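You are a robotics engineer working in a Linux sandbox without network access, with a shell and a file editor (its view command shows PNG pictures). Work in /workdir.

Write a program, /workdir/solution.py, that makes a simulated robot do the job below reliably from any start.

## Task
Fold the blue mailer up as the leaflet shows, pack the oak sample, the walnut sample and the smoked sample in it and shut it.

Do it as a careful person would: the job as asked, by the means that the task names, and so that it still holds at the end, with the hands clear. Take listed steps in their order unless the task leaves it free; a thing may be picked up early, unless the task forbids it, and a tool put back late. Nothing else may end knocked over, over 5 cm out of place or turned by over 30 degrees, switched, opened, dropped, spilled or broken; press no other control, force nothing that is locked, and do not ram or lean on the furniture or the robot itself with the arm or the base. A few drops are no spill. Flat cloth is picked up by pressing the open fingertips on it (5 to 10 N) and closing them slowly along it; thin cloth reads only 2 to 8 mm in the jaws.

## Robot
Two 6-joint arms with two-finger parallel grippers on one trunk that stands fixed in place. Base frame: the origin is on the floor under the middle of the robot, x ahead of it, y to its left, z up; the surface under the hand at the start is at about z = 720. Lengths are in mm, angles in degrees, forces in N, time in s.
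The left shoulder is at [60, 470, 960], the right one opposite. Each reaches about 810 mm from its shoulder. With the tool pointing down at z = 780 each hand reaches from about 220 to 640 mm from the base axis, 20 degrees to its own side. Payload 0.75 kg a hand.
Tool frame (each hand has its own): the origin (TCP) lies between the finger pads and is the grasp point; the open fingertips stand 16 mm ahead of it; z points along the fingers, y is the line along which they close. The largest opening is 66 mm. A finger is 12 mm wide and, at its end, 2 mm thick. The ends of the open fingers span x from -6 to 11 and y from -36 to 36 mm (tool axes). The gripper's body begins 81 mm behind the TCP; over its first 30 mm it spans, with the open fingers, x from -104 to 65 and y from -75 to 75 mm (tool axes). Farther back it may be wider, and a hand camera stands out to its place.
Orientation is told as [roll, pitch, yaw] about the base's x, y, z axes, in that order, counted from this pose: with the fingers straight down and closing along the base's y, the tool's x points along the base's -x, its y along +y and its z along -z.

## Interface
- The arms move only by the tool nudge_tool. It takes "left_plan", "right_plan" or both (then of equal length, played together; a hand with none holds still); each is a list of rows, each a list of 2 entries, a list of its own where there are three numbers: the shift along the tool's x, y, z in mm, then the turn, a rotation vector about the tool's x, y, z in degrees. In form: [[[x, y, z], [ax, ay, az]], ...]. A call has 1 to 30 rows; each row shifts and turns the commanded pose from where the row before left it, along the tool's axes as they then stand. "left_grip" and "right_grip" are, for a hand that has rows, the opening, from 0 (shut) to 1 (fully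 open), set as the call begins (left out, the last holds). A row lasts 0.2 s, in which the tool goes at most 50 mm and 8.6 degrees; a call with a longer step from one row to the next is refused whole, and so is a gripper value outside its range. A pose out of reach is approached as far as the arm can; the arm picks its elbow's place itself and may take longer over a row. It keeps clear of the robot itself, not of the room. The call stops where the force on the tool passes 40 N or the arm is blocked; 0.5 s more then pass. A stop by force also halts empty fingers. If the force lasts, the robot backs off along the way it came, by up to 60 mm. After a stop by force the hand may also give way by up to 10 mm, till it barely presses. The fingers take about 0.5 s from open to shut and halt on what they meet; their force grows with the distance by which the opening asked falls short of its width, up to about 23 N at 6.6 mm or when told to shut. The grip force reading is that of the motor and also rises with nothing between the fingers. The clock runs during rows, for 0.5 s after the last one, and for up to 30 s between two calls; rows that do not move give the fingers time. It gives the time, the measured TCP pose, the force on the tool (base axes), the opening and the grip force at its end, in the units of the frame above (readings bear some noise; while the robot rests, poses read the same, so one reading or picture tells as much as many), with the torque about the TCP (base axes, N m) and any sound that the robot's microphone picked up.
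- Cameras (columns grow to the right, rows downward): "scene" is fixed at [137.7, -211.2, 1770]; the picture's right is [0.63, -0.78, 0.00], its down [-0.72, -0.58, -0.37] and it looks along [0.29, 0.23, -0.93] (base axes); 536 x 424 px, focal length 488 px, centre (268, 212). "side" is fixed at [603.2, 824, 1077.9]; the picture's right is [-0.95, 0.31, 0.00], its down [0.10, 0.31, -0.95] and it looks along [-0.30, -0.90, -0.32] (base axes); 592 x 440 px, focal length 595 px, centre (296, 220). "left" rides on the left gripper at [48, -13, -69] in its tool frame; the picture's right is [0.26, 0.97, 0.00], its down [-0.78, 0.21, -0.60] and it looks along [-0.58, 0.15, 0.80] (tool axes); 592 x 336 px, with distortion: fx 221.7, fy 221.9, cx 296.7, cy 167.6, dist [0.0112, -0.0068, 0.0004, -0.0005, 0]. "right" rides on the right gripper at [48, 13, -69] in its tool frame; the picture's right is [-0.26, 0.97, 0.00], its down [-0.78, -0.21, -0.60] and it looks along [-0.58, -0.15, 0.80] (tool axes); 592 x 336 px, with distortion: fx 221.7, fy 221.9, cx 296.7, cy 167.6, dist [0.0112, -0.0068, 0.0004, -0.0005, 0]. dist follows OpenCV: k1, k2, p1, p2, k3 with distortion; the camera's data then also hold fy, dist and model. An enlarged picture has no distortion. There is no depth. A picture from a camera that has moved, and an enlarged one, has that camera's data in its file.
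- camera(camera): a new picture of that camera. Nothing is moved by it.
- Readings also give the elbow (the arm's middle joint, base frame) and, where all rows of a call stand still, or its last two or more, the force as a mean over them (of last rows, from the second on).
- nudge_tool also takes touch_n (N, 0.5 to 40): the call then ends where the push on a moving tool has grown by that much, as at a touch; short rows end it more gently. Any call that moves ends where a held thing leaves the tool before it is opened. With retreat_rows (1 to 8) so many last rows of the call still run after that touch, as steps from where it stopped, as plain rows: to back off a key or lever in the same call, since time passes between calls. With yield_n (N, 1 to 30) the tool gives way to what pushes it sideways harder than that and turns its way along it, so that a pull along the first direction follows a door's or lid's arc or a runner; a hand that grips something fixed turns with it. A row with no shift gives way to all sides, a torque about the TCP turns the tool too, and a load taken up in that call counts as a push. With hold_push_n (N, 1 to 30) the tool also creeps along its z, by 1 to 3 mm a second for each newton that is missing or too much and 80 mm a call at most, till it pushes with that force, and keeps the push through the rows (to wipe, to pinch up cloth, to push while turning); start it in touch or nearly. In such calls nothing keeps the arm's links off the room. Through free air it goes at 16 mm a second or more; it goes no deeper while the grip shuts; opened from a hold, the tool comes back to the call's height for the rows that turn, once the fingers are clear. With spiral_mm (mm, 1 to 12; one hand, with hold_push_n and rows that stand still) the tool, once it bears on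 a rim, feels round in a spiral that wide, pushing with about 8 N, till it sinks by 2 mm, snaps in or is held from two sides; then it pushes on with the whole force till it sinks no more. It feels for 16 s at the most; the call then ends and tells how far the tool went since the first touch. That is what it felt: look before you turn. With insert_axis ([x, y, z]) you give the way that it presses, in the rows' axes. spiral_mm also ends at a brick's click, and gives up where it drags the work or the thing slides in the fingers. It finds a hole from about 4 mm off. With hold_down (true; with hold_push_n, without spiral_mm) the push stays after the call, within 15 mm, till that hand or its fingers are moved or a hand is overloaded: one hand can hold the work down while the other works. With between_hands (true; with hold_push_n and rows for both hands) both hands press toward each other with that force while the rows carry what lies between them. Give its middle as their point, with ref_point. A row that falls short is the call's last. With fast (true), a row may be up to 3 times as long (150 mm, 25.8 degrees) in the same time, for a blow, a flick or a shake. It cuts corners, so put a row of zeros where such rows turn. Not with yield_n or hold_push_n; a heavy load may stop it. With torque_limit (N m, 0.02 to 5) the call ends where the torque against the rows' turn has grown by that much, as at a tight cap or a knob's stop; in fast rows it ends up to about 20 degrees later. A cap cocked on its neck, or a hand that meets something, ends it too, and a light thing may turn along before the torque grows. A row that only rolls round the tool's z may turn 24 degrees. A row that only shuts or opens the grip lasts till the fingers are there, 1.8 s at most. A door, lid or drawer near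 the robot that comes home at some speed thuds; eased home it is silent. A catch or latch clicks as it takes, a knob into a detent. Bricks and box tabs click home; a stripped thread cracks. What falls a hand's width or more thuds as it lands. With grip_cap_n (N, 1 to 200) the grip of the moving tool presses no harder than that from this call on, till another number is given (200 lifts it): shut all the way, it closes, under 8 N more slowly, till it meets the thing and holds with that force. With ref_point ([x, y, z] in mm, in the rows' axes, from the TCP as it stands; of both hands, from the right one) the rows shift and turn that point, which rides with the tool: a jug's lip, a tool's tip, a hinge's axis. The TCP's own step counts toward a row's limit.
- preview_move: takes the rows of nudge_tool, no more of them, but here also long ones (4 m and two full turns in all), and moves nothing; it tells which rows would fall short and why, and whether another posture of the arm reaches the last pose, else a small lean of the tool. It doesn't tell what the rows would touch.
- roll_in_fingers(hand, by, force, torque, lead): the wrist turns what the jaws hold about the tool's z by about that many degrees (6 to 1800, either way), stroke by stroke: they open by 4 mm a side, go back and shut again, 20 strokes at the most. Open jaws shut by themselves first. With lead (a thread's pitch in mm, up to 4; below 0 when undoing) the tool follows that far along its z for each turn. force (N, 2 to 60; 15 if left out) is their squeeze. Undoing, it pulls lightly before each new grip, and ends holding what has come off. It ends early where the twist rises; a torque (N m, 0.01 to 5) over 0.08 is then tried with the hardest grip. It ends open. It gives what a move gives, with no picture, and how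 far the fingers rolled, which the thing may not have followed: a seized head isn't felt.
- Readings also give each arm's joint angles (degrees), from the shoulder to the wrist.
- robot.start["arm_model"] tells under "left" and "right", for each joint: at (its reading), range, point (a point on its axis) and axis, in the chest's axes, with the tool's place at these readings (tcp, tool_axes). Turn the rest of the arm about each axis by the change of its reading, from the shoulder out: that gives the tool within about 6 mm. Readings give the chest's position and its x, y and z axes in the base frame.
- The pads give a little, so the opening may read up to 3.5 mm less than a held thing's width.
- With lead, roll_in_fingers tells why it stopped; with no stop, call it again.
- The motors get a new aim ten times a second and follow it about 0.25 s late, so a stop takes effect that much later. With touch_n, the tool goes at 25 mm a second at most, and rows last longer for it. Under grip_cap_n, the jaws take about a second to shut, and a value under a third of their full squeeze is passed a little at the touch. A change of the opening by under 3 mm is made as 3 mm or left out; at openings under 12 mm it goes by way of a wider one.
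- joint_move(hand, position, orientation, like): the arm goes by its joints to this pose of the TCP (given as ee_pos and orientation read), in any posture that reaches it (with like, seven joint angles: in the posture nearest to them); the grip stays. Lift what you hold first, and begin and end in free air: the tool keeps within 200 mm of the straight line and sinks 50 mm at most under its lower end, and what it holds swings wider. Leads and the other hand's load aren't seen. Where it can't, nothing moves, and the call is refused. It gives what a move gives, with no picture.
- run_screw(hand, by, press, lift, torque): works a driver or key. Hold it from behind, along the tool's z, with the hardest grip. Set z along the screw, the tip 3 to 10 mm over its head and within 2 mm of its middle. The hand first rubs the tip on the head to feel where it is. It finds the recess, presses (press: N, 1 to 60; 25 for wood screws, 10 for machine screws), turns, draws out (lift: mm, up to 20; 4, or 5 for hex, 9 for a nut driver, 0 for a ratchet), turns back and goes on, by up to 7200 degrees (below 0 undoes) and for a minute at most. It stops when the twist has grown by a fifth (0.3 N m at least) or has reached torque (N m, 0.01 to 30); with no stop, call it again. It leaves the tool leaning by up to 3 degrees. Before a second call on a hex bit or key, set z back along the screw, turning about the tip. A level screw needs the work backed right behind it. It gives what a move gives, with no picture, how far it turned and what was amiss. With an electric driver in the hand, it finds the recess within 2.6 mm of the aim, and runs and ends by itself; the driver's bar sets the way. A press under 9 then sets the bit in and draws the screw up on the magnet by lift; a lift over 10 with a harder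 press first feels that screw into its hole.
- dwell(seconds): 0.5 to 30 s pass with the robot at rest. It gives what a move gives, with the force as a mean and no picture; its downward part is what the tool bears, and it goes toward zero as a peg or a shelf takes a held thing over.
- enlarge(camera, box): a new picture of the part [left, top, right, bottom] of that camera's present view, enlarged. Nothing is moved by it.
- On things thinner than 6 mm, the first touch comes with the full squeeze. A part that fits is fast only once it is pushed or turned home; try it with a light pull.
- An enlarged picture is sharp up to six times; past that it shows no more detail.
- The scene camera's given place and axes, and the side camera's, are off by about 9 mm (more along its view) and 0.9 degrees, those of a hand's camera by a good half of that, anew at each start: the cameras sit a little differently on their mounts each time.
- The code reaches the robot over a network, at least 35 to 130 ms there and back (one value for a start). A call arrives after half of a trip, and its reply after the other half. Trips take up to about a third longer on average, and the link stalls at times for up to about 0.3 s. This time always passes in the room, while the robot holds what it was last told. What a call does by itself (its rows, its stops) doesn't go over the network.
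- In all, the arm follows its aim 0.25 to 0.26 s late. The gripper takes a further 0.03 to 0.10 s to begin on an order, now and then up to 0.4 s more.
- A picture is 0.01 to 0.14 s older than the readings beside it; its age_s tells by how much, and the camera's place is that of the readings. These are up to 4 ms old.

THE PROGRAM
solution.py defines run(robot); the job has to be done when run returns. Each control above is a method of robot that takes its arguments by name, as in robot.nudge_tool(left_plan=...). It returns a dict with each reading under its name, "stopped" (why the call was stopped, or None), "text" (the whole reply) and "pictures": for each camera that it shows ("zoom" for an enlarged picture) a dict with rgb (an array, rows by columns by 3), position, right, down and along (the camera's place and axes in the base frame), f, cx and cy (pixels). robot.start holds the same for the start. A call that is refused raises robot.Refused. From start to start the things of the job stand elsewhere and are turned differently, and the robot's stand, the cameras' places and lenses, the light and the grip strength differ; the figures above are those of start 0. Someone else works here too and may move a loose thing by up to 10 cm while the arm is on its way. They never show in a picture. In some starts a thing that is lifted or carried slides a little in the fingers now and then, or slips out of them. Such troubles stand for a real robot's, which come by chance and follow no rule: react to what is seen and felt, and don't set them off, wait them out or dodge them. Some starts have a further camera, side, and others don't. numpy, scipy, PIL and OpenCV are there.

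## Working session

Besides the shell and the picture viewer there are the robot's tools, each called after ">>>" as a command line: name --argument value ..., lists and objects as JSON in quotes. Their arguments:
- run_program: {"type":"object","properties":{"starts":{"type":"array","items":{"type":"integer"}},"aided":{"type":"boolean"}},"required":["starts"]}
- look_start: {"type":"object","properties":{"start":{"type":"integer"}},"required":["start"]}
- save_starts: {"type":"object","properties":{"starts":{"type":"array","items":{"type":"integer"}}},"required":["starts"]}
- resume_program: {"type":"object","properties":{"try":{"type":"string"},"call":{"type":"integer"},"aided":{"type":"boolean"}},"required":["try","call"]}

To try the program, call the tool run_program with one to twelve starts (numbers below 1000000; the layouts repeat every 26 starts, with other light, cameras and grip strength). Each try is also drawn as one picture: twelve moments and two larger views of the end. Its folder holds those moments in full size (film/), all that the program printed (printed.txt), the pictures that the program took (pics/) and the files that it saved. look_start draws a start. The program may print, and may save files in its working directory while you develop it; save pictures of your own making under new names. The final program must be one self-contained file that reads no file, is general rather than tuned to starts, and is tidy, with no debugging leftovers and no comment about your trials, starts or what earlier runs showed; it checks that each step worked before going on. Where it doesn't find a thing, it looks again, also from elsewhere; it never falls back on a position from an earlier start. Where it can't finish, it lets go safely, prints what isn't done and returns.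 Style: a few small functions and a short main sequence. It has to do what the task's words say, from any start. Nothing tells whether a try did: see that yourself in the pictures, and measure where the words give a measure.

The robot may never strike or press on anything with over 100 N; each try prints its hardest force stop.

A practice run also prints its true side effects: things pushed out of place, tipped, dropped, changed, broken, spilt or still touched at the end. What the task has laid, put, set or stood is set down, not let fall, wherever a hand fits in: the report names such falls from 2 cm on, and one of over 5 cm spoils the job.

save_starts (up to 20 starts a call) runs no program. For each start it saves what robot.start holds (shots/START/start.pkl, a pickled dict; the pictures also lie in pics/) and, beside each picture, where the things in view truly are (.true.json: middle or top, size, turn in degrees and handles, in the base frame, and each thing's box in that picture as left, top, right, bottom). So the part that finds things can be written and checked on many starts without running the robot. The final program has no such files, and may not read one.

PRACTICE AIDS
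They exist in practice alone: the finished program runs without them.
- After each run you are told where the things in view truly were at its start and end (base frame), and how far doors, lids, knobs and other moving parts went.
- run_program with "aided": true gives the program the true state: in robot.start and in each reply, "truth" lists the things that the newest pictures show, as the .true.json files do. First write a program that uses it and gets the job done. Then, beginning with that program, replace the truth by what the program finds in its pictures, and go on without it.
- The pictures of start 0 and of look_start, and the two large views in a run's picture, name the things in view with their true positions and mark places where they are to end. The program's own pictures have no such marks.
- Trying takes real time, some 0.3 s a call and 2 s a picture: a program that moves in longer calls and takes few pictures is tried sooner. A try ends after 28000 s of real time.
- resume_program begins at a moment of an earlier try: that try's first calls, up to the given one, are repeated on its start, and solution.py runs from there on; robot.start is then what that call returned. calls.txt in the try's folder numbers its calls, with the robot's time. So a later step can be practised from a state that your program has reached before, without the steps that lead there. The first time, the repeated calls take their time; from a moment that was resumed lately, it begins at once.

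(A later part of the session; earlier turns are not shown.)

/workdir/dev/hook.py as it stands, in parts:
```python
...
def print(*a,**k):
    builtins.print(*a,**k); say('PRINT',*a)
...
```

```bash
cd /workdir && cat src/d_vision.py | sed -n '225,340p'; cat dev/hook.py
```

```text
    return view.card[shape > 0].sum() * (gap(view.camera, mailer.place)[0] / view.focal[0]) ** 2


def support(views, mailer, names=PANELS, within=2.5):
    return tally(views, mailer, names, within) @ (1, -0.4) + sum(overlap(view, mailer) for view in views) / 100


def scan_crease(views, mailer, name, panels, low, high):
    """Fold a crease to the angle between low and high at which the given panels best meet the edges in the views."""
    _, pivot, way, _ = PANELS[name]
    radius = max(((PANELS[panel][3] - pivot[:2]) @ way[:2]).max() for panel in panels)
    angles = np.arange(low, min(high, 93) if name == "lid" else high, np.degrees(3.5 / max(radius, 50)))
    return mailer.bent({name: max(angles, key=lambda angle: support(views, mailer.bent({name: angle}), panels, 3)
                                  - 0.02 * abs(angle - mailer.folds[name]))})


def fit_mailer(views, guesses, loose, locked, distance):
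    """The views, made to agree, and the mailer that they show. loose gives, for some creases, a span of angles."""
    fits = []
    for start in chain(guesses, (search_mailer(views[0], guess, distance, distance / 4) for guess in guesses)):
        own = [copy(view) for view in views]
        mailer = refine(own, start, hanging_on("floor", loose), 10, locked)
        for name in (name for name in PANELS if name in loose):
            mailer = scan_crease(own, mailer, name, hanging_on(name, loose), *loose[name])
        fits.append((own, refine(own, mailer, list(PANELS), 7, locked)))
        matched, shown = tally(*fits[-1])
        if matched > 0.85 * shown:
            break
    return max(fits, key=lambda fit: support(*fit))


# ---------------------------------------------------------------- seeing the samples

# Each wood against the table: brightness, red over green and green over blue as logarithms, and their spread.
WOODS = {"oak": ((0.37, 0.07, 0.25), (0.13, 0.1, 0.18)),
         "walnut": ((-0.15, 0.32, 0.22), (0.2, 0.07, 0.09)),
         "smoked": ((-0.25, 0.12, 0.09), (0.2, 0.045, 0.05))}
SAMPLE = np.array([84.0, 40.0, 16.0])
LABEL = (19.5, 36, 23)                                  # its middle along the sample, its length and its width


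def edge_field(view, grid):
    """At each point of a level grid, the way of the edge that is seen there, as a vector at twice its angle."""
    rgb, seen = view.at(cv2.GaussianBlur(view.rgb, (0, 0), 0.6), grid)
    step = grid[0, 1, 0] - grid[0, 0, 0]
    shades = cv2.GaussianBlur(np.log(rgb + 20), (0, 0), max(0.6, 1.2 / step))
    down, right = np.gradient(shades, axis=(0, 1)) / np.float32(max(step, 1.5) ** 0.5 * step ** 0.5)
    field = np.dstack([(right ** 2 - down ** 2).mean(axis=2), (2 * right * down).mean(axis=2)])
    return field * (seen / ((right ** 2 + down ** 2).mean(axis=2) + 0.012 ** 2))[..., None], seen


def sample_pattern(yaw, step):
    """The edge field of a sample's top with its label, which counts for half as much."""
    half = int(52 / step)
    x, y, _ = (level_grid((0, 0, 0), half * step, step) @ turn((0, 0, yaw))).transpose(2, 0, 1)
    pattern = np.zeros(x.shape)
    for middle, length, width, weight in ((0, *SAMPLE[:2], 1), (*LABEL, 0.5)):
        along, aside = np.abs(x - middle) - length / 2, np.abs(y) - width / 2
        pattern += weight * (np.clip(1 - np.abs(along) / step, 0, 1) * (aside < -2) * 1.5
                             - np.clip(1 - np.abs(aside) / step, 0, 1) * (along < -2))
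    return (pattern[..., None] * heading(2 * yaw)[:2] / np.abs(pattern).sum()).astype(np.float32)


def match_samples(view, middle, half, step, yaws):
    """Poses of sample tops on a level square, each with how well it fits (1 at most), the best first."""
    grid = level_grid(middle, half + int(52 / step) * step, step)
    field = edge_field(view, grid)[0].astype(np.float32)
    scores = np.array([cv2.matchTemplate(field, sample_pattern(yaw, step), cv2.TM_CCORR) for yaw in yaws])
    best, rim = scores.max(axis=0), int(52 / step)
    peaks = np.argwhere((best == ndimage.maximum_filter(best, int(50 / step))) & (best > 0.3))
    return sorted(((best[row, column], flat_pose(*grid[row + rim, column + rim, :2],
                                                 yaws[scores[:, row, column].argmax()], middle[2]))
                   for row, column in peaks), key=lambda peak: -peak[0])


def wood_costs(view, top):
    """How unlike each wood a sample's top looks, against what lies round it."""
    wood, around = (np.log(np.median(view.at(view.rgb, carry(top, points)[None])[0][0], axis=0) + 5) for points in (
        block(range(-34, -5, 4), range(-12, 13, 4), (0,)), block(range(-60, 61, 6), (-36, 36), (0,))))
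    red, green, blue = wood - around
    return np.array([0.5 * np.sum((((green, red - green, green - blue) - np.array(usual)) / spread) ** 2)
                     for usual, spread in WOODS.values()])


def find_samples(views, woods):
    """The tops of those of the named samples that the views show on the table."""
    matches = sorted(((score, top, view) for view in views for y in (-260, 260) for score, top in
                      match_samples(view, (430, y, TABLE + SAMPLE[2]), 260, 2.5, np.arange(0, 360, 7.5))
                      if score > 0.5), key=lambda match: -match[0])
    tops, costs = [], []
    for score, top, view in matches:
        cost = wood_costs(view, top)[[list(WOODS).index(wood) for wood in woods]] - 25 * (score - 0.5)
        if cost.min() < 5 and all(gap(top, other)[0] > 42 for other in tops):
            tops.append(top)
            costs.append(np.minimum(cost, 5))
    pairs = zip(*linear_sum_assignment(np.reshape(costs, (-1, len(woods)))))
    return {woods[column]: tops[row] for row, column in pairs if costs[row][column] < 5}


def measure_sample(view, top, distance, least):
    """The exact pose of a sample's top that lies within a distance of the given one and fits so well, or None."""
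    matches = [match for score, match in match_samples(view, top[:3, 3], 30, 2.5, np.arange(0, 360, 7.5))
               if score > least and gap(match, top)[0] < distance]
    if not matches:
        return None
    fine = match_samples(view, matches[0][:3, 3], 5, 1.0, yaw_of(matches[0]) + np.arange(-6, 6.1, 1.5))
    return fine[0][1] if fine else matches[0]


def bare_room(views, grid):
    """For each point of a grid on the table, how far round it the views show the table to be bare."""
    bare = np.zeros(grid.shape[:2], bool)
    for view in views:
        field, seen = edge_field(view, grid)
        bare |= ndimage.binary_erosion(seen & (np.linalg.norm(field, axis=2) < 0.75), iterations=3)
    return ndimage.distance_transform_edt(bare) * (grid[0, 1, 0] - grid[0, 0, 0])

# ---- dev hooks
import pickle, os, time, traceback, builtins, gzip
from PIL import Image as _Image
_out=open('log.txt','w'); _all=open('all.txt','w'); _n=[0]; _S={}
def say(*a):
    with np.printoptions(precision=1,suppress=True,linewidth=200): builtins.print(*a,file=_out,flush=True)
def print(*a,**k):
    builtins.print(*a,**k); say('PRINT',*a)
def _short(n): return ''.join(w[0] for w in n.split()) if ' ' in n else n
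class Spy:
    def __init__(s,r): s._r=r; s.start=r.start; s.Refused=r.Refused; s.truth={}; s.when={}; s.calls=0; s.clock=0; s.fmax=0; s.note(r.start)
    def note(s,r):
        s.clock=r.get('clock',s.clock)
        if r.get('pictures') and r.get('truth') is not None:
            for t in r['truth']: s.truth[t['name']]=t; s.when[t['name']]=s.clock
    def __getattr__(s,k):
        def f(**kw):
            r=getattr(s._r,k)(**kw); s.calls+=1; s.note(r)
            if k not in('camera','enlarge') and 'eyes' in _S:
                fs=[f for f in traceback.extract_stack()[:-1] if f.name not in('send','take','move','travel','go','fly','sweep','press','grip','settle','_wait2','wait')]
                e=_S['eyes']; P=inverse(e.mailer.place); o='#%d t%.0f %s:%d'%(s.calls,s.clock,fs[-1].name,fs[-1].lineno)
                for n,a in e.rig.arms.items():
                    a.read(r); t=(P@a.tip())[:3,3]; g=(P@a.aim())[:3,3]
                    o+=' | %s%s at%s err%s push%s F%s w%.1f'%(n[0].upper(),'*' if n+'_plan' in kw else ' ',t.round(0).astype(int).tolist(),(t-g).round(1).tolist(),(P[:3,:3]@a.push).round(0).astype(int).tolist(),(P[:3,:3]@a.force).round(0).astype(int).tolist(),a.width)
                builtins.print(o.replace(', ',','),file=_all,flush=True)
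            t=[l for l in r.get('text','').split('\n') if l and not l.startswith(('stops so far','left_','right_','chest','clock','left joints','right joints'))]
            if t and k not in('camera','enlarge'): say('   #%d'%s.calls,*[x[:160] for x in t])
            return r
        return f
    def folds(s): return {n[12:]:t['now'] for n,t in s.truth.items() if 'now' in t and n.startswith('blue mailer')}
def overlay(view,mailer=None,reach=4):
    im=view.rgb.astype(np.uint8).copy()
    cs,_=cv2.findContours(view.hidden,cv2.RETR_LIST,cv2.CHAIN_APPROX_NONE); cv2.drawContours(im,cs,-1,(255,0,255),1)
    if mailer is not None:
        e=Edges(view,mailer,reach); P=view.pixels(e.points(mailer.frames()))
        for p,sh,fo in zip(P,e.shown,e.found):
            if sh: cv2.circle(im,tuple(int(x) for x in p*16),14,(0,255,0) if fo else (255,0,0),-1,cv2.LINE_AA,4)
    return im
def keep(im,tag):
    _n[0]+=1; _Image.fromarray(im).save('v%03d_%s.jpg'%(_n[0],tag.replace(' ','_')),quality=90)
def snap(tag,half=170,cams=('side',),at=(0,0,50)):
    rig=_S['eyes'].rig; mailer=_S['eyes'].mailer
    for cam in cams:
        if cam in HANDS: keep(rig.picture(cam)['rgb'],tag); continue
        if cam not in _S['start']['pictures']: cam='scene'
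        p=_S['start']['pictures'][cam]
        v=View(p,camera_pose(p)); P=carry(mailer.place,at); q=v.pixels(P); H,W=p['rgb'].shape[:2]
        h=min(half*p['f']/np.linalg.norm(P-p['position']),H/2); w=h*W/H; x=np.clip(q[0],w,W-w); y=np.clip(q[1],h,H-h)
        keep(rig.picture(cam,[x-w,y-h,x+w,y+h])['rgb'],'%d_%s'%(rig.robot.calls,tag))
    say('#%d snap'%rig.robot.calls,tag,_truth())
def _truth():
    spy=_S['spy']; t=spy.truth.get('blue mailer')
    if not t: return ''
    return 'T(%.0f,%.0f,%.1f tilt %.0f) '%(*t['centre'][:2],t['yaw'],t['tilt'])+' '.join('%s=%.0f'%(_short(n[12:]),x['now']) for n,x in sorted(spy.truth.items()) if 'now' in x and n.startswith('blue mailer') and abs(x['now'])>2 and spy.clock-spy.when[n]<_S.get('age',1.5))
def _pack(v): return dict(v.__dict__,rgb=v.rgb.astype(np.uint8),blue=None,card=None)
def _unpack(d):
    v=View.__new__(View); v.__dict__.update(d); v.rgb=v.rgb.astype(np.float32); v.blue=300*(v.rgb[...,2]-v.rgb[...,0])/(v.rgb[...,2]+v.rgb[...,0]+40); v.card=blue_evidence(v.blue,v.hidden==0); return v
def checkpoint(tag=''):
    e=_S['eyes']; spy=_S['spy']
    st=dict(arms={n:a.__dict__ for n,a in e.rig.arms.items()},eyes={k:v for k,v in e.__dict__.items() if k not in('rig','mailer','scene')},scene=_pack(e.scene),mailer=e.mailer.__dict__,calls=spy.calls,origin=_S['origin'],step=_S.get('step'))
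    pickle.dump(st,open('ck_%d.pkl'%spy.calls,'wb'))
_follow=Eyes.follow
def _follow2(self,views,guesses,loose,distance):
    guess=guesses[0]; spy=_S['spy']; t0=time.process_time(); ok=_follow(self,views,guesses,loose,distance); dt=time.process_time()-t0; vs,m=_S['fit']
    pickle.dump(dict(views=[_pack(v) for v in views],guess=guess.__dict__,before=guesses[-1].__dict__,loose=loose,distance=distance,fit=m.__dict__,locked=set(self.locked),truth={n:t for n,t in spy.truth.items() if spy.clock-spy.when[n]<9},ok=ok),open('look_%d.pkl'%spy.calls,'wb'))
    views=vs; ims=[overlay(v,m) for v in views[:3]]; h=340; keep(np.hstack([cv2.resize(i,(i.shape[1]*h//i.shape[0],h),interpolation=cv2.INTER_AREA) for i in ims]),'%d_look'%spy.calls)
    say('#%d t%.0f look %s E(%.0f,%.0f,%.1f)'%(spy.calls,spy.clock,'ok' if ok else 'FAIL',*m.place[:2,3],yaw_of(m.place)),' '.join('%s=%.0f'%(_short(n),a) for n,a in m.folds.items() if abs(a)>2),'| %d/%d %.1fs'%(*tally(views,m),dt),*['%s %d/%d'%(_short(n),*tally(views,m,hanging_on(n,loose))) for n in loose])
    _S['age']=9 if loose else 1.5
    if spy.truth: say('          ',_truth())
    _S['age']=1.5
    if ok: checkpoint()
    return ok
Eyes.follow=_follow2
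_fit=fit_mailer
def fit_mailer(*a,**k): _S['fit']=_fit(*a,**k); return _S['fit']
_attempt=Hand.attempt
def _attempt2(self,action,*a):
    say('#%d t%.0f %s %s'%(_S['spy'].calls,_S['spy'].clock,self.name,action.__name__),*[x for x in a if isinstance(x,(int,str))]); return _attempt(self,action,*a)
Hand.attempt=_attempt2
_wait=Hand.wait
def _wait2(self,seconds=5):
    _wait(self,seconds); say('      hold err',(self.at()-self.mirrored(inverse(self.eyes.mailer.place)@self.arm.aim()))[:3,3],'F',self.arm.force)
    if SNAP: snap('hold')
Hand.wait=_wait2
_fs=find_samples
def find_samples(views,woods):
    spy=_S['spy']; t0=time.process_time(); r=_fs(views,woods)
    pickle.dump(dict(views=[_pack(v) for v in views],woods=woods,truth=spy.truth),open('survey_%d.pkl'%spy.calls,'wb'))
    say('#%d samples %.1fs'%(spy.calls,time.process_time()-t0),*['%s(%.0f,%.0f,%.0f)'%(w,*t[:2,3],yaw_of(t)) for w,t in r.items()],'T',*['%s(%.0f,%.0f,%.0f)'%(w,*spy.truth[w+' sample']['centre'][:2],spy.truth[w+' sample']['yaw']) for w in WOODS if w+' sample' in spy.truth]); return r
_ms=measure_sample
def measure_sample(view,top,distance,least):
    spy=_S['spy']; r=_ms(view,top,distance,least); im=overlay(view)
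    if r is not None: cv2.polylines(im,[view.pixels(carry(r,[(-42,-20,0),(42,-20,0),(42,20,0),(-42,20,0)])).astype(np.int32)],True,(0,255,0),1)
    keep(im,'%d_sample'%spy.calls); pickle.dump(dict(view=_pack(view),top=top,distance=distance,truth=spy.truth),open('measure_%d.pkl'%spy.calls,'wb'))
    say('#%d measure'%spy.calls,None if r is None else np.r_[r[:3,3],yaw_of(r)],'guess',np.r_[top[:3,3],yaw_of(top)],*['T%s'%np.r_[t['centre'],t['yaw']].round(1).tolist() for n,t in spy.truth.items() if n.endswith('sample') and np.linalg.norm(t['centre']-top[:3,3])<35]); return r
_sight=Eyes.sight
def _sight2(self,name):
    ok=_sight(self,name); say('   #%d sight'%_S['spy'].calls,name,ok,*([self.calibrate(),self.rig.arms[name].offset] if not ok or sum(s[0]==name for s in self.sightings)==9 else [])) if not ok or sum(s[0]==name for s in self.sightings)==9 else 0; return ok
Eyes.sight=_sight2
_ff=Eyes.find_fingertips
def _ff2(self,name):
    m=self.rig.arms[name].mount; ok=_ff(self,name); say('   #%d tips'%_S['spy'].calls,name,ok,(self.rig.arms[name].mount-m)[:3,3]); return ok
Eyes.find_fingertips=_ff2
def _stepper(name,f,k):
    def g(l,r):
        _S['step']=k; say('== #%d t%.0f real %.0f step %d %s'%(_S['spy'].calls,_S['spy'].clock,time.time()-_S['t0'],k,name)); checkpoint(); f(l,r)
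    return g
STEPS=[(n,_stepper(n,f,k)) for k,(n,f) in enumerate(STEPS)]
SNAP=False; RESUME=None; FIRST=None; UPTO=None; NEXT=None
_run=run; _Eyes=Eyes
def run(robot):
    global Eyes,STEPS
    spy=_S['spy']=Spy(robot); _S['t0']=time.time(); first=0
    if RESUME:
        import glob
        d=glob.glob('/workdir/runs/%03d_start%s'%(RESUME[0],RESUME[2] if len(RESUME)>2 else '*'))[0]; st=pickle.load(open(d+'/ck_%d.pkl'%RESUME[1],'rb')); _S['origin']=st['origin']
        spy.start=pickle.load(open(glob.glob('/workdir/runs/*/start_%s.pkl'%st['origin'])[0],'rb')); spy.calls=st['calls']; first=st['step'] if NEXT is None else NEXT; _S['step']=st['step']
    else:
        _S['origin']='%d'%(time.time()*1000); pickle.dump(dict(robot.start),open('start_%s.pkl'%_S['origin'],'wb'))
    _S['start']=spy.start
    def make(rig):
        e=_S['eyes']=_Eyes(rig)
        if RESUME:
            for n,a in rig.arms.items(): a.__dict__.update(st['arms'][n])
            e.__dict__.update(st['eyes']); e.scene=_unpack(st['scene']); e.mailer=Mailer(st['mailer']['place'],st['mailer']['folds'])
        return e
    Eyes=make; STEPS=([('dev',FIRST)] if FIRST else [])+STEPS[first:UPTO]
    try: _run(spy)
    except Exception: say(traceback.format_exc()); raise
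    say('== end #%d t%.0f real %.0f'%(spy.calls,spy.clock,time.time()-_S['t0']))
```

```bash
cd /workdir && grep -c -H -E "not in the fingers" runs/*/printed.txt | grep -v ':0'; echo; grep -c -H -E "not where it should" runs/*/printed.txt | grep -v ':0' | tr '\n' ' '; echo; grep -l "packed and shut" runs/*/printed.txt | wc -l; grep -n -B3 -A3 "left the tool" runs/071_start127/log.txt | cut -c1-200 | head -60
```

```text
runs/053_start32/printed.txt:1
runs/053_start35/printed.txt:1
runs/057_start43/printed.txt:1
runs/059_start53/printed.txt:1
runs/059_start57/printed.txt:1
runs/068_start63/printed.txt:1
runs/068_start65/printed.txt:1
runs/068_start73/printed.txt:1
runs/068_start74/printed.txt:1
runs/070_start127/printed.txt:3
runs/071_start127/printed.txt:1
runs/072_start144/printed.txt:2

runs/070_start121/printed.txt:1 runs/070_start126/printed.txt:1 runs/070_start129/printed.txt:1 runs/072_start150/printed.txt:1 
82
10-#70 t177 left set_aside
11-#74 measure [404.  197.5 736.   79.5] guess [405.  195.  736.   82.5] T[397.0, 197.0, 728.0, 79.0]
12-#77 measure [404.  197.5 736.   79.5] guess [404.  197.5 736.   79.5] T[397.0, 197.0, 728.0, 79.0]
13:   #80 stopped in row 7 (left hand): the held thing left the tool; the commanded pose is now the measured one
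14-PRINT set aside: the sample is not in the fingers
15-#90 t208 look ok E(279,-57,-97.7) tuck=-2 lfe=-3 | 588/611 0.9s
16-           T(271,-57,-98.0 tilt 0) 
```

```bash
cd /workdir && for d in $(grep -l "not in the fingers" runs/0[56]*/printed.txt | xargs -n1 dirname); do echo "== $d"; grep -B4 "PRINT.*not in the fingers" $d/log.txt | grep -E "left the tool|thud|PRINT|heard" | cut -c1-150; n=$(grep -B4 "PRINT.*not in the fingers" $d/log.txt | grep "left the tool" | tail -1 | grep -oE '#[0-9]+' | head -1); [ -n "$n" ] && grep -B1 "^$n " $d/all.txt | sed -E 's/ err\[[^]]*\] push\[[^]]*\] F\[[^]]*\]//g' | cut -c1-150; done
```

```text
== runs/053_start32
PRINT stow: the sample is not in the fingers
== runs/053_start35
PRINT set aside: the sample is not in the fingers
== runs/057_start43
PRINT set aside: the sample is not in the fingers
== runs/059_start53
PRINT stow: the sample is not in the fingers
== runs/059_start57
PRINT set aside: the sample is not in the fingers
== runs/068_start63
PRINT stow: the sample is not in the fingers
== runs/068_start65
PRINT stow: the sample is not in the fingers
== runs/068_start73
PRINT stow: the sample is not in the fingers
== runs/068_start74
PRINT stow: the sample is not in the fingers
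```

```bash
cd /workdir && for d in $(grep -l "not in the fingers" runs/0[56]*/printed.txt | xargs -n1 dirname); do echo "== $d"; grep -B3 -A0 "PRINT.*not in the fingers" $d/log.txt | head -3 | cut -c1-130; n=$(grep -B3 "PRINT.*not in the fingers" $d/log.txt | grep -oE '^#[0-9]+ measure' | tail -1 | grep -oE '[0-9]+'); grep -E "^#($((n+1))|$((n+2))|$((n+3))|$((n+4))|$((n+5))) " $d/all.txt | sed -E 's/ err\[[^]]*\] push\[[^]]*\] F\[[^]]*\]//g; s/\| [LR]  at[^|]*//' | cut -c1-90 | tr '\n' ';'; echo; done
```

```text
== runs/053_start32
           T(388,14,-90.0 tilt 0) lbe=90 lfe=90 liw=98 low=90 lwt=81 rbe=89 rfe=89 riw=97 row=90 rwt=83
#508 t1081 left stow oak
#511 measure [394.  394.  736.  154.5] guess [392.5 392.5 736.  157.5] T[397.0, 398.0, 728.0, 156.0]

== runs/053_start35
#66 samples 1.1s oak(468,250,60) smoked(558,-258,128) walnut(468,410,30) T oak(463,248,57) walnut(466,408,26) smoked(553,-261,124)
#68 t170 left set_aside
#71 measure [489.  265.5 736.   55.5] guess [467.5 250.  736.   60. ] T[490.0, 268.0, 728.0, 55.0]

== runs/057_start43
#101 samples 1.2s walnut(545,265,180) smoked(505,-265,180) oak(348,252,45) T oak(351,258,43) walnut(548,268,-179) smoked(508,-259,
#103 t234 right set_aside
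#106 measure [ 504. -261.  736.  180.] guess [ 505. -265.  736.   -0.] T[508.0, -259.0, 728.0, 180.0]
#107 t243 pick:1178 | R* at[159,233,26] w65.9;#108 t244 pick:1179 | R* at[158,234,25] w65.9;#109 t245 pick:1179 | R* at[161,235,26] w65.9;#110 t246 pick:1179 | R* at[157,236,28] w65.9;#111 t246 pick:1179 | R* at[159,235,27] w65.9;
== runs/059_start53
           T(381,5,-90.0 tilt 0) lbe=89 lfe=90 liw=98 low=90 lwt=81 row=90 rwt=82
#560 t1218 left stow walnut
#564 measure [525.  226.  736.   79.5] guess [520.  222.5 736.   75. ] T[530.0, 222.0, 728.0, 79.0]
#565 t1228 pick:1196 | L* at[-214,147,27] w66.0 ;#566 t1229 pick:1197 | L* at[-214,147,25] w66.0 ;#567 t1230 pick:1197 | L* at[-215,144,23] w66.0 ;#568 t1231 pick:1197 | L* at[-215,144,25] w66.0 ;#569 t1232 pick:1197 | L* at[-217,144,26] w66.0 ;
== runs/059_start57
#66 samples 1.0s oak(422,245,-128) walnut(528,40,30) smoked(478,-352,-173) T oak(417,249,-126) walnut(523,43,32) smoked(481,-346,-
#68 t176 left set_aside
#71 measure [ 421.   247.5  736.  -127.5] guess [422.5 245.  736.   52.5] T[417.0, 249.0, 728.0, -126.0]
#72 t183 pick:1196 | L* at[-344,-43,26] w66.0 ;#73 t184 pick:1197 | L* at[-346,-43,26] w66.0 ;#74 t186 pick:1198 | L* at[-345,-42,4] w66.0 ;#75 t188 pick:1199 | L* at[-344,-40,4] w0.0 ;#76 t189 attempt:1042 | R* at[145,105,159] w66.0;
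== runs/068_start63
           T(383,14,-90.0 tilt 0) lbe=89 lfe=89 liw=98 low=90 lwt=81 row=90 rwt=82
#599 t1325 right stow smoked
#603 measure [ 534.  -247.5  736.   -99. ] guess [ 532.5 -265.   736.   -97.5] T[533.0, -243.0, 728.0, -99.0]
#604 t1338 pick:1196 | R* at[257,146,25] w66.1;#605 t1338 pick:1197 | R* at[257,148,25] w66.1;#606 t1339 pick:1197 | R* at[261,146,25] w66.1;#607 t1340 pick:1197 | R* at[260,150,25] w66.1;#608 t1341 pick:1197 | R* at[261,150,26] w66.1;
== runs/068_start65
           T(383,4,-91.0 tilt 0) lbe=89 lfe=90 liw=98 low=90 lwt=81 rfe=90 riw=100 rlw=4 row=90 rwt=79
#529 t1227 left stow oak
#532 measure [388.5 400.  736.  160.5] guess [390.  397.5 736.  157.5] T[397.0, 394.0, 728.0, 160.0]
#533 t1236 pick:1196 | L* at[-386,13,26] w65.8 ;#534 t1237 pick:1197 | L* at[-389,13,25] w65.8 ;#535 t1238 pick:1197 | L* at[-391,15,26] w65.8 ;#536 t1238 pick:1197 | L* at[-390,13,26] w65.8 ;#537 t1239 pick:1197 | L* at[-388,11,27] w65.8 ;
== runs/068_start73
           T(382,10,-91.0 tilt 0) lbe=89 lfe=90 liw=97 low=90 lwt=82 rfe=89 riw=95 row=90 rwt=84
#598 t1324 left stow walnut
#602 measure [ 516.5  265.   736.  -132. ] guess [ 517.5  265.   736.  -135. ] T[518.0, 244.0, 728.0, -132.0]
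#603 t1338 pick:1196 | L* at[-260,130,25] w65.8 ;#604 t1339 pick:1197 | L* at[-264,134,25] w65.8 ;#605 t1340 pick:1197 | L* at[-265,135,26] w65.8 ;#606 t1342 pick:1198 | L* at[-264,135,7] w65.8 ;#607 t1344 pick:1199 | L* at[-263,135,7] w0.0 ;
== runs/068_start74
           T(378,1,-90.0 tilt 0) lbe=90 lfe=90 liw=99 low=90 lwt=80 rfe=90 riw=99 rlw=4 row=90 rwt=81
#493 t1145 left stow oak
#496 measure [ 441.5  326.5  736.  -148.5] guess [430. 315. 736.  30.] T[445.0, 334.0, 728.0, -149.0]
#497 t1153 pick:1196 | L* at[-324,62,26] w65.9 ;#498 t1154 pick:1197 | L* at[-325,66,26] w65.9 ;#499 t1154 pick:1197 | L* at[-324,65,27] w65.9 ;#500 t1156 pick:1197 | L* at[-324,61,26] w65.9 ;#501 t1156 pick:1197 | L* at[-324,63,26] w65.9 ;grep: runs/053_start32/all.txt: No such file or directory
grep: runs/053_start35/all.txt: No such file or directory
```

```bash
cd /workdir && awk '$2>1120 && $2<1230' runs/072_start144/calls.txt | awk '{printf "%s:%s:%s ", $1,$2,substr($4,1,1)} END{print ""}'; python3 - <<'E'
import cv2,glob,numpy as np
d='/workdir/runs/072_start144/pics/'
fs=sorted(glob.glob(d+'*.png'))
print([f.split('/')[-1][:-4] for f in fs if 490<int(f.split('/')[-1].split('_')[0])<575])
ims=[cv2.resize(cv2.imread(d+n+'.png'),(444,252)) for n in ('553_right','555_right','563_right','664_right','671_right','686_right','689_right','694_right','701_right')]
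cv2.imwrite('/workdir/dev/a.png',np.vstack([np.hstack(ims[i:i+3]) for i in (0,3,6)]))
E
```

```text
478:1120.1:n 479:1121.1:n 480:1122.7:n 481:1125.1:n 482:1131.7:n 483:1133.6:n 484:1136.6:n 485:1137.6:n 486:1139.3:n 487:1141.0:n 488:1142.5:n 489:1143.4:n 490:1144.6:n 491:1145.8:n 492:1147.2:n 493:1149.7:n 494:1150.7:n 495:1152.1:n 496:1153.1:n 497:1155.5:n 498:1157.2:n 499:1162.2:n 500:1162.3:c 501:1167.3:n 502:1167.5:c 503:1172.5:n 504:1172.6:e 505:1182.9:n 506:1184.0:n 507:1184.1:c 508:1184.2:c 509:1184.2:c 510:1192.0:n 511:1193.2:n 512:1193.3:c 513:1193.3:e 514:1198.6:n 515:1199.7:n 516:1199.8:c 517:1200.9:n 518:1201.7:n 519:1201.8:c 520:1203.2:n 521:1205.0:n 522:1207.5:n 523:1208.3:n 524:1209.1:n 525:1210.0:n 526:1211.6:n 527:1212.6:n 528:1214.6:n 529:1218.7:n 530:1225.4:n 531:1226.5:n 532:1226.6:c 533:1226.7:c 534:1226.8:c 
['491_left', '493_left', '495_zoom', '505_right', '506_zoom', '522_right', '524_right', '526_zoom', '553_right', '555_right', '558_zoom', '561_scene', '562_left', '563_right', '566_left', '567_zoom', '570_left', '573_left']
```

View /workdir/dev/a.png

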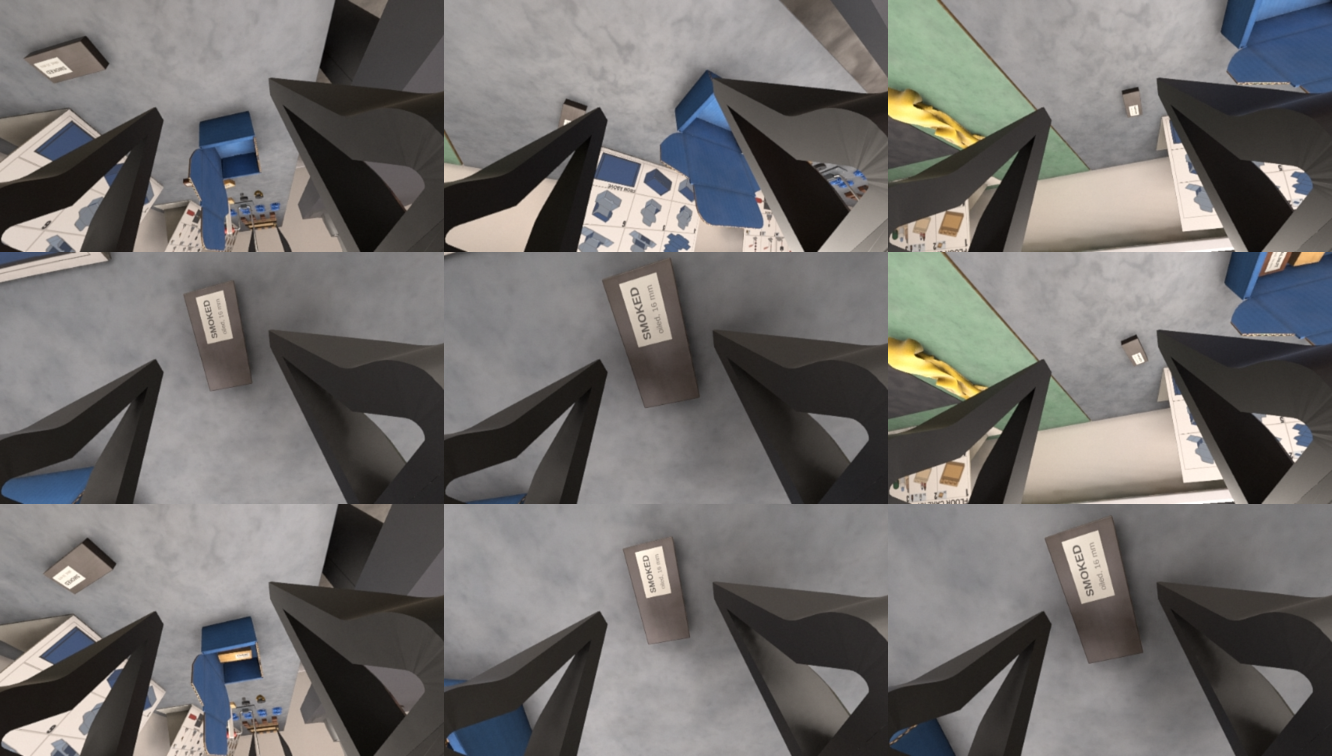

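>>> run_program --starts '[156,157,158,159,160,161,162,163,164,165,166,167]'

```text
start 156: the program ran to its end; ended at 1632 s after 712 calls; force stops 0; side effects: none; picture: runs/073_start156/film.png
truly, at the start (base frame, mm): blue mailer middle [249.0, 24.0, 721.0], turned -79.0 degrees; oak sample middle [539.0, 302.0, 728.0], turned 167.0 degrees; blue mailer inside top [253.0, 25.0, 723.0], turned -79.0 degrees; walnut sample middle [531.0, 206.0, 728.0], turned 27.0 degrees; smoked sample middle [434.0, -335.0, 728.0], turned -165.0 degrees; blue mailer right back ear middle [349.0, -65.0, 721.0], turned to 0.0 degrees (shut 90.0, open 0.0); blue mailer right inner wall middle [286.0, -158.0, 721.0], turned to -0.0 degrees (shut 90.0, open 0.0); blue mailer right wall top middle [279.0, -125.0, 721.0], turned to -0.0 degrees (shut 90.0, open 0.0); blue mailer right lid wing middle [428.0, -41.0, 721.0], turned to 0.0 degrees (shut 90.0, open 0.0); blue mailer right outer wall middle [273.0, -92.0, 721.0], turned to -0.0 degrees (shut 90.0, open 0.0); blue mailer left lid wing middle [389.0, 154.0, 721.0], turned to 0.0 degrees (shut 90.0, open 0.0); blue mailer left back ear middle [307.0, 146.0, 721.0], turned to 0.0 degrees (shut 90.0, open 0.0); blue mailer back wall middle [330.0, 41.0, 721.0], turned to -0.0 degrees (shut 90.0, open 0.0); blue mailer right front ear middle [191.0, -97.0, 721.0], turned to -0.0 degrees (shut 90.0, open 0.0); blue mailer left inner wall middle [213.0, 207.0, 721.0], turned to -0.0 degrees (shut 90.0, open 0.0); blue mailer lid middle [409.0, 56.0, 721.0], turned to -0.0 degrees (shut 90.0, open 0.0)
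truly, at the end (base frame, mm): blue mailer middle [373.0, -5.0, 721.0], turned -92.0 degrees; oak sample middle [378.0, 23.0, 731.0], turned 176.0 degrees; blue mailer inside top [377.0, -5.0, 723.0], turned -92.0 degrees; walnut sample middle [376.0, -31.0, 731.0], turned 178.0 degrees; smoked sample middle [376.0, -7.0, 747.0], turned -3.0 degrees; blue mailer left wall top middle [376.0, 80.0, 782.0], turned to 91.1 degrees (shut 90.0, open 0.0); blue mailer right wall top middle [370.0, -90.0, 783.0], turned to 81.4 degrees (shut 90.0, open 0.0); blue mailer left outer wall middle [376.0, 83.0, 752.0], turned to 89.5 degrees (shut 90.0, open 0.0); blue mailer right outer wall middle [370.0, -94.0, 752.0], turned to 89.6 degrees (shut 90.0, open 0.0); blue mailer left front ear middle [346.0, 81.0, 751.0], turned to 89.4 degrees (shut 90.0, open 0.0); blue mailer right front ear middle [341.0, -89.0, 751.0], turned to 89.4 degrees (shut 90.0, open 0.0); blue mailer left inner wall middle [376.0, 76.0, 753.0], turned to 88.2 degrees (shut 90.0, open 0.0); blue mailer right inner wall middle [370.0, -87.0, 754.0], turned to 97.8 degrees (shut 90.0, open 0.0); blue mailer left lid wing middle [377.0, 71.0, 758.0], turned to 92.2 degrees (shut 90.0, open 0.0); blue mailer right lid wing middle [372.0, -83.0, 758.0], turned to 89.0 degrees (shut 90.0, open 0.0); blue mailer right back ear middle [398.0, -91.0, 750.0], turned to 89.5 degrees (shut 90.0, open 0.0)
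truly, parts that move: blue mailer right back ear turns from 90 (shut) to 0 (open) degrees: 0 at the start, -35.3 to 150.5 on the way, 89.5 at the end; blue mailer right inner wall turns from 90 (shut) to 0 (open) degrees: -0 at the start, -0 to 110.3 on the way, 97.8 at the end; blue mailer right wall top turns from 90 (shut) to 0 (open) degrees: -0 at the start, -0.2 to 98.4 on the way, 81.4 at the end; blue mailer right lid wing turns from 90 (shut) to 0 (open) degrees: 0 at the start, -15.6 to 151 on the way, 89 at the end; blue mailer right outer wall turns from 90 (shut) to 0 (open) degrees: -0 at the start, -0 to 90.4 on the way, 89.6 at the end; blue mailer left lid wing turns from 90 (shut) to 0 (open) degrees: 0 at the start, 0 to 158.2 on the way, 92.2 at the end; blue mailer left back ear turns from 90 (shut) to 0 (open) degrees: 0 at the start, -35.3 to 153 on the way, 89.5 at the end; blue mailer back wall turns from 90 (shut) to 0 (open) degrees: -0 at the start, -0 to 150.2 on the way, 91.1 at the end
The mailer is folded, packed and shut.

start 157: the program ran to its end; ended at 1886 s after 841 calls; force stops 0; side effects: none; picture: runs/073_start157/film.png
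truly, at the start (base frame, mm): blue mailer middle [321.0, -21.0, 721.0], turned -107.0 degrees; oak sample middle [636.0, 219.0, 728.0], turned 31.0 degrees; blue mailer inside top [325.0, -22.0, 723.0], turned -107.0 degrees; walnut sample middle [521.0, 218.0, 728.0], turned 79.0 degrees; smoked sample middle [570.0, -425.0, 728.0], turned 93.0 degrees; blue mailer right back ear middle [367.0, -147.0, 721.0], turned to 0.0 degrees (shut 90.0, open 0.0); blue mailer right lid wing middle [448.0, -163.0, 721.0], turned to 0.0 degrees (shut 90.0, open 0.0); blue mailer right outer wall middle [287.0, -135.0, 721.0], turned to -0.0 degrees (shut 90.0, open 0.0); blue mailer back wall middle [400.0, -44.0, 721.0], turned to -0.0 degrees (shut 90.0, open 0.0); blue mailer right wall top middle [277.0, -167.0, 721.0], turned to -0.0 degrees (shut 90.0, open 0.0); blue mailer lid middle [477.0, -68.0, 721.0], turned to -0.0 degrees (shut 90.0, open 0.0); blue mailer right inner wall middle [268.0, -199.0, 721.0], turned to -0.0 degrees (shut 90.0, open 0.0); blue mailer left wall top middle [365.0, 126.0, 721.0], turned to -0.0 degrees (shut 90.0, open 0.0); blue mailer left inner wall middle [375.0, 157.0, 721.0], turned to -0.0 degrees (shut 90.0, open 0.0); blue mailer left outer wall middle [355.0, 93.0, 721.0], turned to -0.0 degrees (shut 90.0, open 0.0); blue mailer left front ear middle [275.0, 105.0, 721.0], turned to -0.0 degrees (shut 90.0, open 0.0)
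truly, at the end (base frame, mm): blue mailer middle [372.0, -3.0, 721.0], turned -94.0 degrees; oak sample middle [376.0, 26.0, 731.0], turned -4.0 degrees; blue mailer inside top [376.0, -3.0, 723.0], turned -94.0 degrees; walnut sample middle [374.0, -29.0, 731.0], turned -3.0 degrees; smoked sample middle [376.0, -7.0, 747.0], turned 175.0 degrees; brass wing nut middle [348.0, 368.0, 730.0], turned -20.0 degrees; blue mailer left wall top middle [378.0, 82.0, 782.0], turned to 91.7 degrees (shut 90.0, open 0.0); blue mailer right wall top middle [367.0, -88.0, 783.0], turned to 81.5 degrees (shut 90.0, open 0.0); steel collar middle [423.0, 370.0, 725.0], turned 180.0 degrees; blue mailer left outer wall middle [378.0, 85.0, 752.0], turned to 89.6 degrees (shut 90.0, open 0.0); blue mailer left front ear middle [349.0, 84.0, 751.0], turned to 89.4 degrees (shut 90.0, open 0.0); blue mailer right outer wall middle [367.0, -91.0, 752.0], turned to 89.6 degrees (shut 90.0, open 0.0); blue mailer left lid wing middle [379.0, 74.0, 758.0], turned to 89.4 degrees (shut 90.0, open 0.0); blue mailer left inner wall middle [378.0, 78.0, 753.0], turned to 87.6 degrees (shut 90.0, open 0.0); blue mailer right front ear middle [338.0, -86.0, 751.0], turned to 89.4 degrees (shut 90.0, open 0.0); blue mailer right inner wall middle [367.0, -84.0, 754.0], turned to 97.7 degrees (shut 90.0, open 0.0)
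truly, parts that move: blue mailer right back ear turns from 90 (shut) to 0 (open) degrees: 0 at the start, -34.1 to 149 on the way, 89.5 at the end; blue mailer right lid wing turns from 90 (shut) to 0 (open) degrees: 0 at the start, -12.8 to 147.3 on the way, 89 at the end; blue mailer right outer wall turns from 90 (shut) to 0 (open) degrees: -0 at the start, -0 to 90.4 on the way, 89.6 at the end; blue mailer back wall turns from 90 (shut) to 0 (open) degrees: -0 at the start, -0 to 149.9 on the way, 91.1 at the end; blue mailer right wall top turns from 90 (shut) to 0 (open) degrees: -0 at the start, -0.2 to 98.2 on the way, 81.5 at the end; blue mailer lid turns from 90 (shut) to 0 (open) degrees: -0 at the start, -4.1 to 91.5 on the way, 91.4 at the end; blue mailer right inner wall turns from 90 (shut) to 0 (open) degrees: -0 at the start, -0 to 109.5 on the way, 97.7 at the end; blue mailer left wall top turns from 90 (shut) to 0 (open) degrees: -0 at the start, -0.7 to 97.5 on the way, 91.7 at the end
set aside: the sample is not in the fingers
The mailer is folded, packed and shut.

start 158: the program ran to its end; ended at 1790 s after 772 calls; force stops 0; side effects: none; picture: runs/073_start158/film.png
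truly, at the start (base frame, mm): blue mailer middle [345.0, 123.0, 721.0], turned -123.0 degrees; oak sample middle [430.0, 424.0, 728.0], turned -101.0 degrees; blue mailer inside top [349.0, 121.0, 723.0], turned -123.0 degrees; walnut sample middle [552.0, 236.0, 728.0], turned -84.0 degrees; smoked sample middle [510.0, -160.0, 728.0], turned 179.0 degrees; blue mailer right outer wall middle [281.0, 23.0, 721.0], turned to -0.0 degrees (shut 90.0, open 0.0); blue mailer right wall top middle [263.0, -6.0, 721.0], turned to -0.0 degrees (shut 90.0, open 0.0); blue mailer left inner wall middle [445.0, 280.0, 721.0], turned to -0.0 degrees (shut 90.0, open 0.0); blue mailer left wall top middle [428.0, 252.0, 721.0], turned to -0.0 degrees (shut 90.0, open 0.0); blue mailer right inner wall middle [245.0, -33.0, 721.0], turned to -0.0 degrees (shut 90.0, open 0.0); blue mailer left front ear middle [335.0, 257.0, 721.0], turned to -0.0 degrees (shut 90.0, open 0.0); blue mailer right back ear middle [355.0, -11.0, 721.0], turned to 0.0 degrees (shut 90.0, open 0.0); blue mailer left outer wall middle [409.0, 223.0, 721.0], turned to -0.0 degrees (shut 90.0, open 0.0); blue mailer right front ear middle [219.0, 76.0, 721.0], turned to -0.0 degrees (shut 90.0, open 0.0); blue mailer right lid wing middle [429.0, -48.0, 721.0], turned to 0.0 degrees (shut 90.0, open 0.0); blue mailer left back ear middle [471.0, 170.0, 721.0], turned to 0.0 degrees (shut 90.0, open 0.0)
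truly, at the end (base frame, mm): blue mailer middle [374.0, 3.0, 721.0], turned -91.0 degrees; oak sample middle [380.0, 28.0, 731.0], turned 177.0 degrees; blue mailer inside top [378.0, 3.0, 723.0], turned -91.0 degrees; walnut sample middle [373.0, -25.0, 731.0], turned -1.0 degrees; smoked sample middle [375.0, 1.0, 747.0], turned 179.0 degrees; blue mailer left wall top middle [376.0, 88.0, 782.0], turned to 91.9 degrees (shut 90.0, open 0.0); blue mailer right wall top middle [372.0, -83.0, 783.0], turned to 81.7 degrees (shut 90.0, open 0.0); blue mailer left outer wall middle [376.0, 91.0, 752.0], turned to 89.5 degrees (shut 90.0, open 0.0); blue mailer left front ear middle [347.0, 88.0, 751.0], turned to 89.4 degrees (shut 90.0, open 0.0); blue mailer left inner wall middle [376.0, 84.0, 753.0], turned to 87.4 degrees (shut 90.0, open 0.0); blue mailer left lid wing middle [377.0, 79.0, 758.0], turned to 91.7 degrees (shut 90.0, open 0.0); blue mailer right outer wall middle [372.0, -86.0, 752.0], turned to 89.6 degrees (shut 90.0, open 0.0); blue mailer left back ear middle [405.0, 87.0, 750.0], turned to 89.5 degrees (shut 90.0, open 0.0); blue mailer right front ear middle [343.0, -82.0, 751.0], turned to 89.4 degrees (shut 90.0, open 0.0); blue mailer right inner wall middle [372.0, -79.0, 754.0], turned to 97.6 degrees (shut 90.0, open 0.0); blue mailer right lid wing middle [374.0, -75.0, 758.0], turned to 89.0 degrees (shut 90.0, open 0.0)
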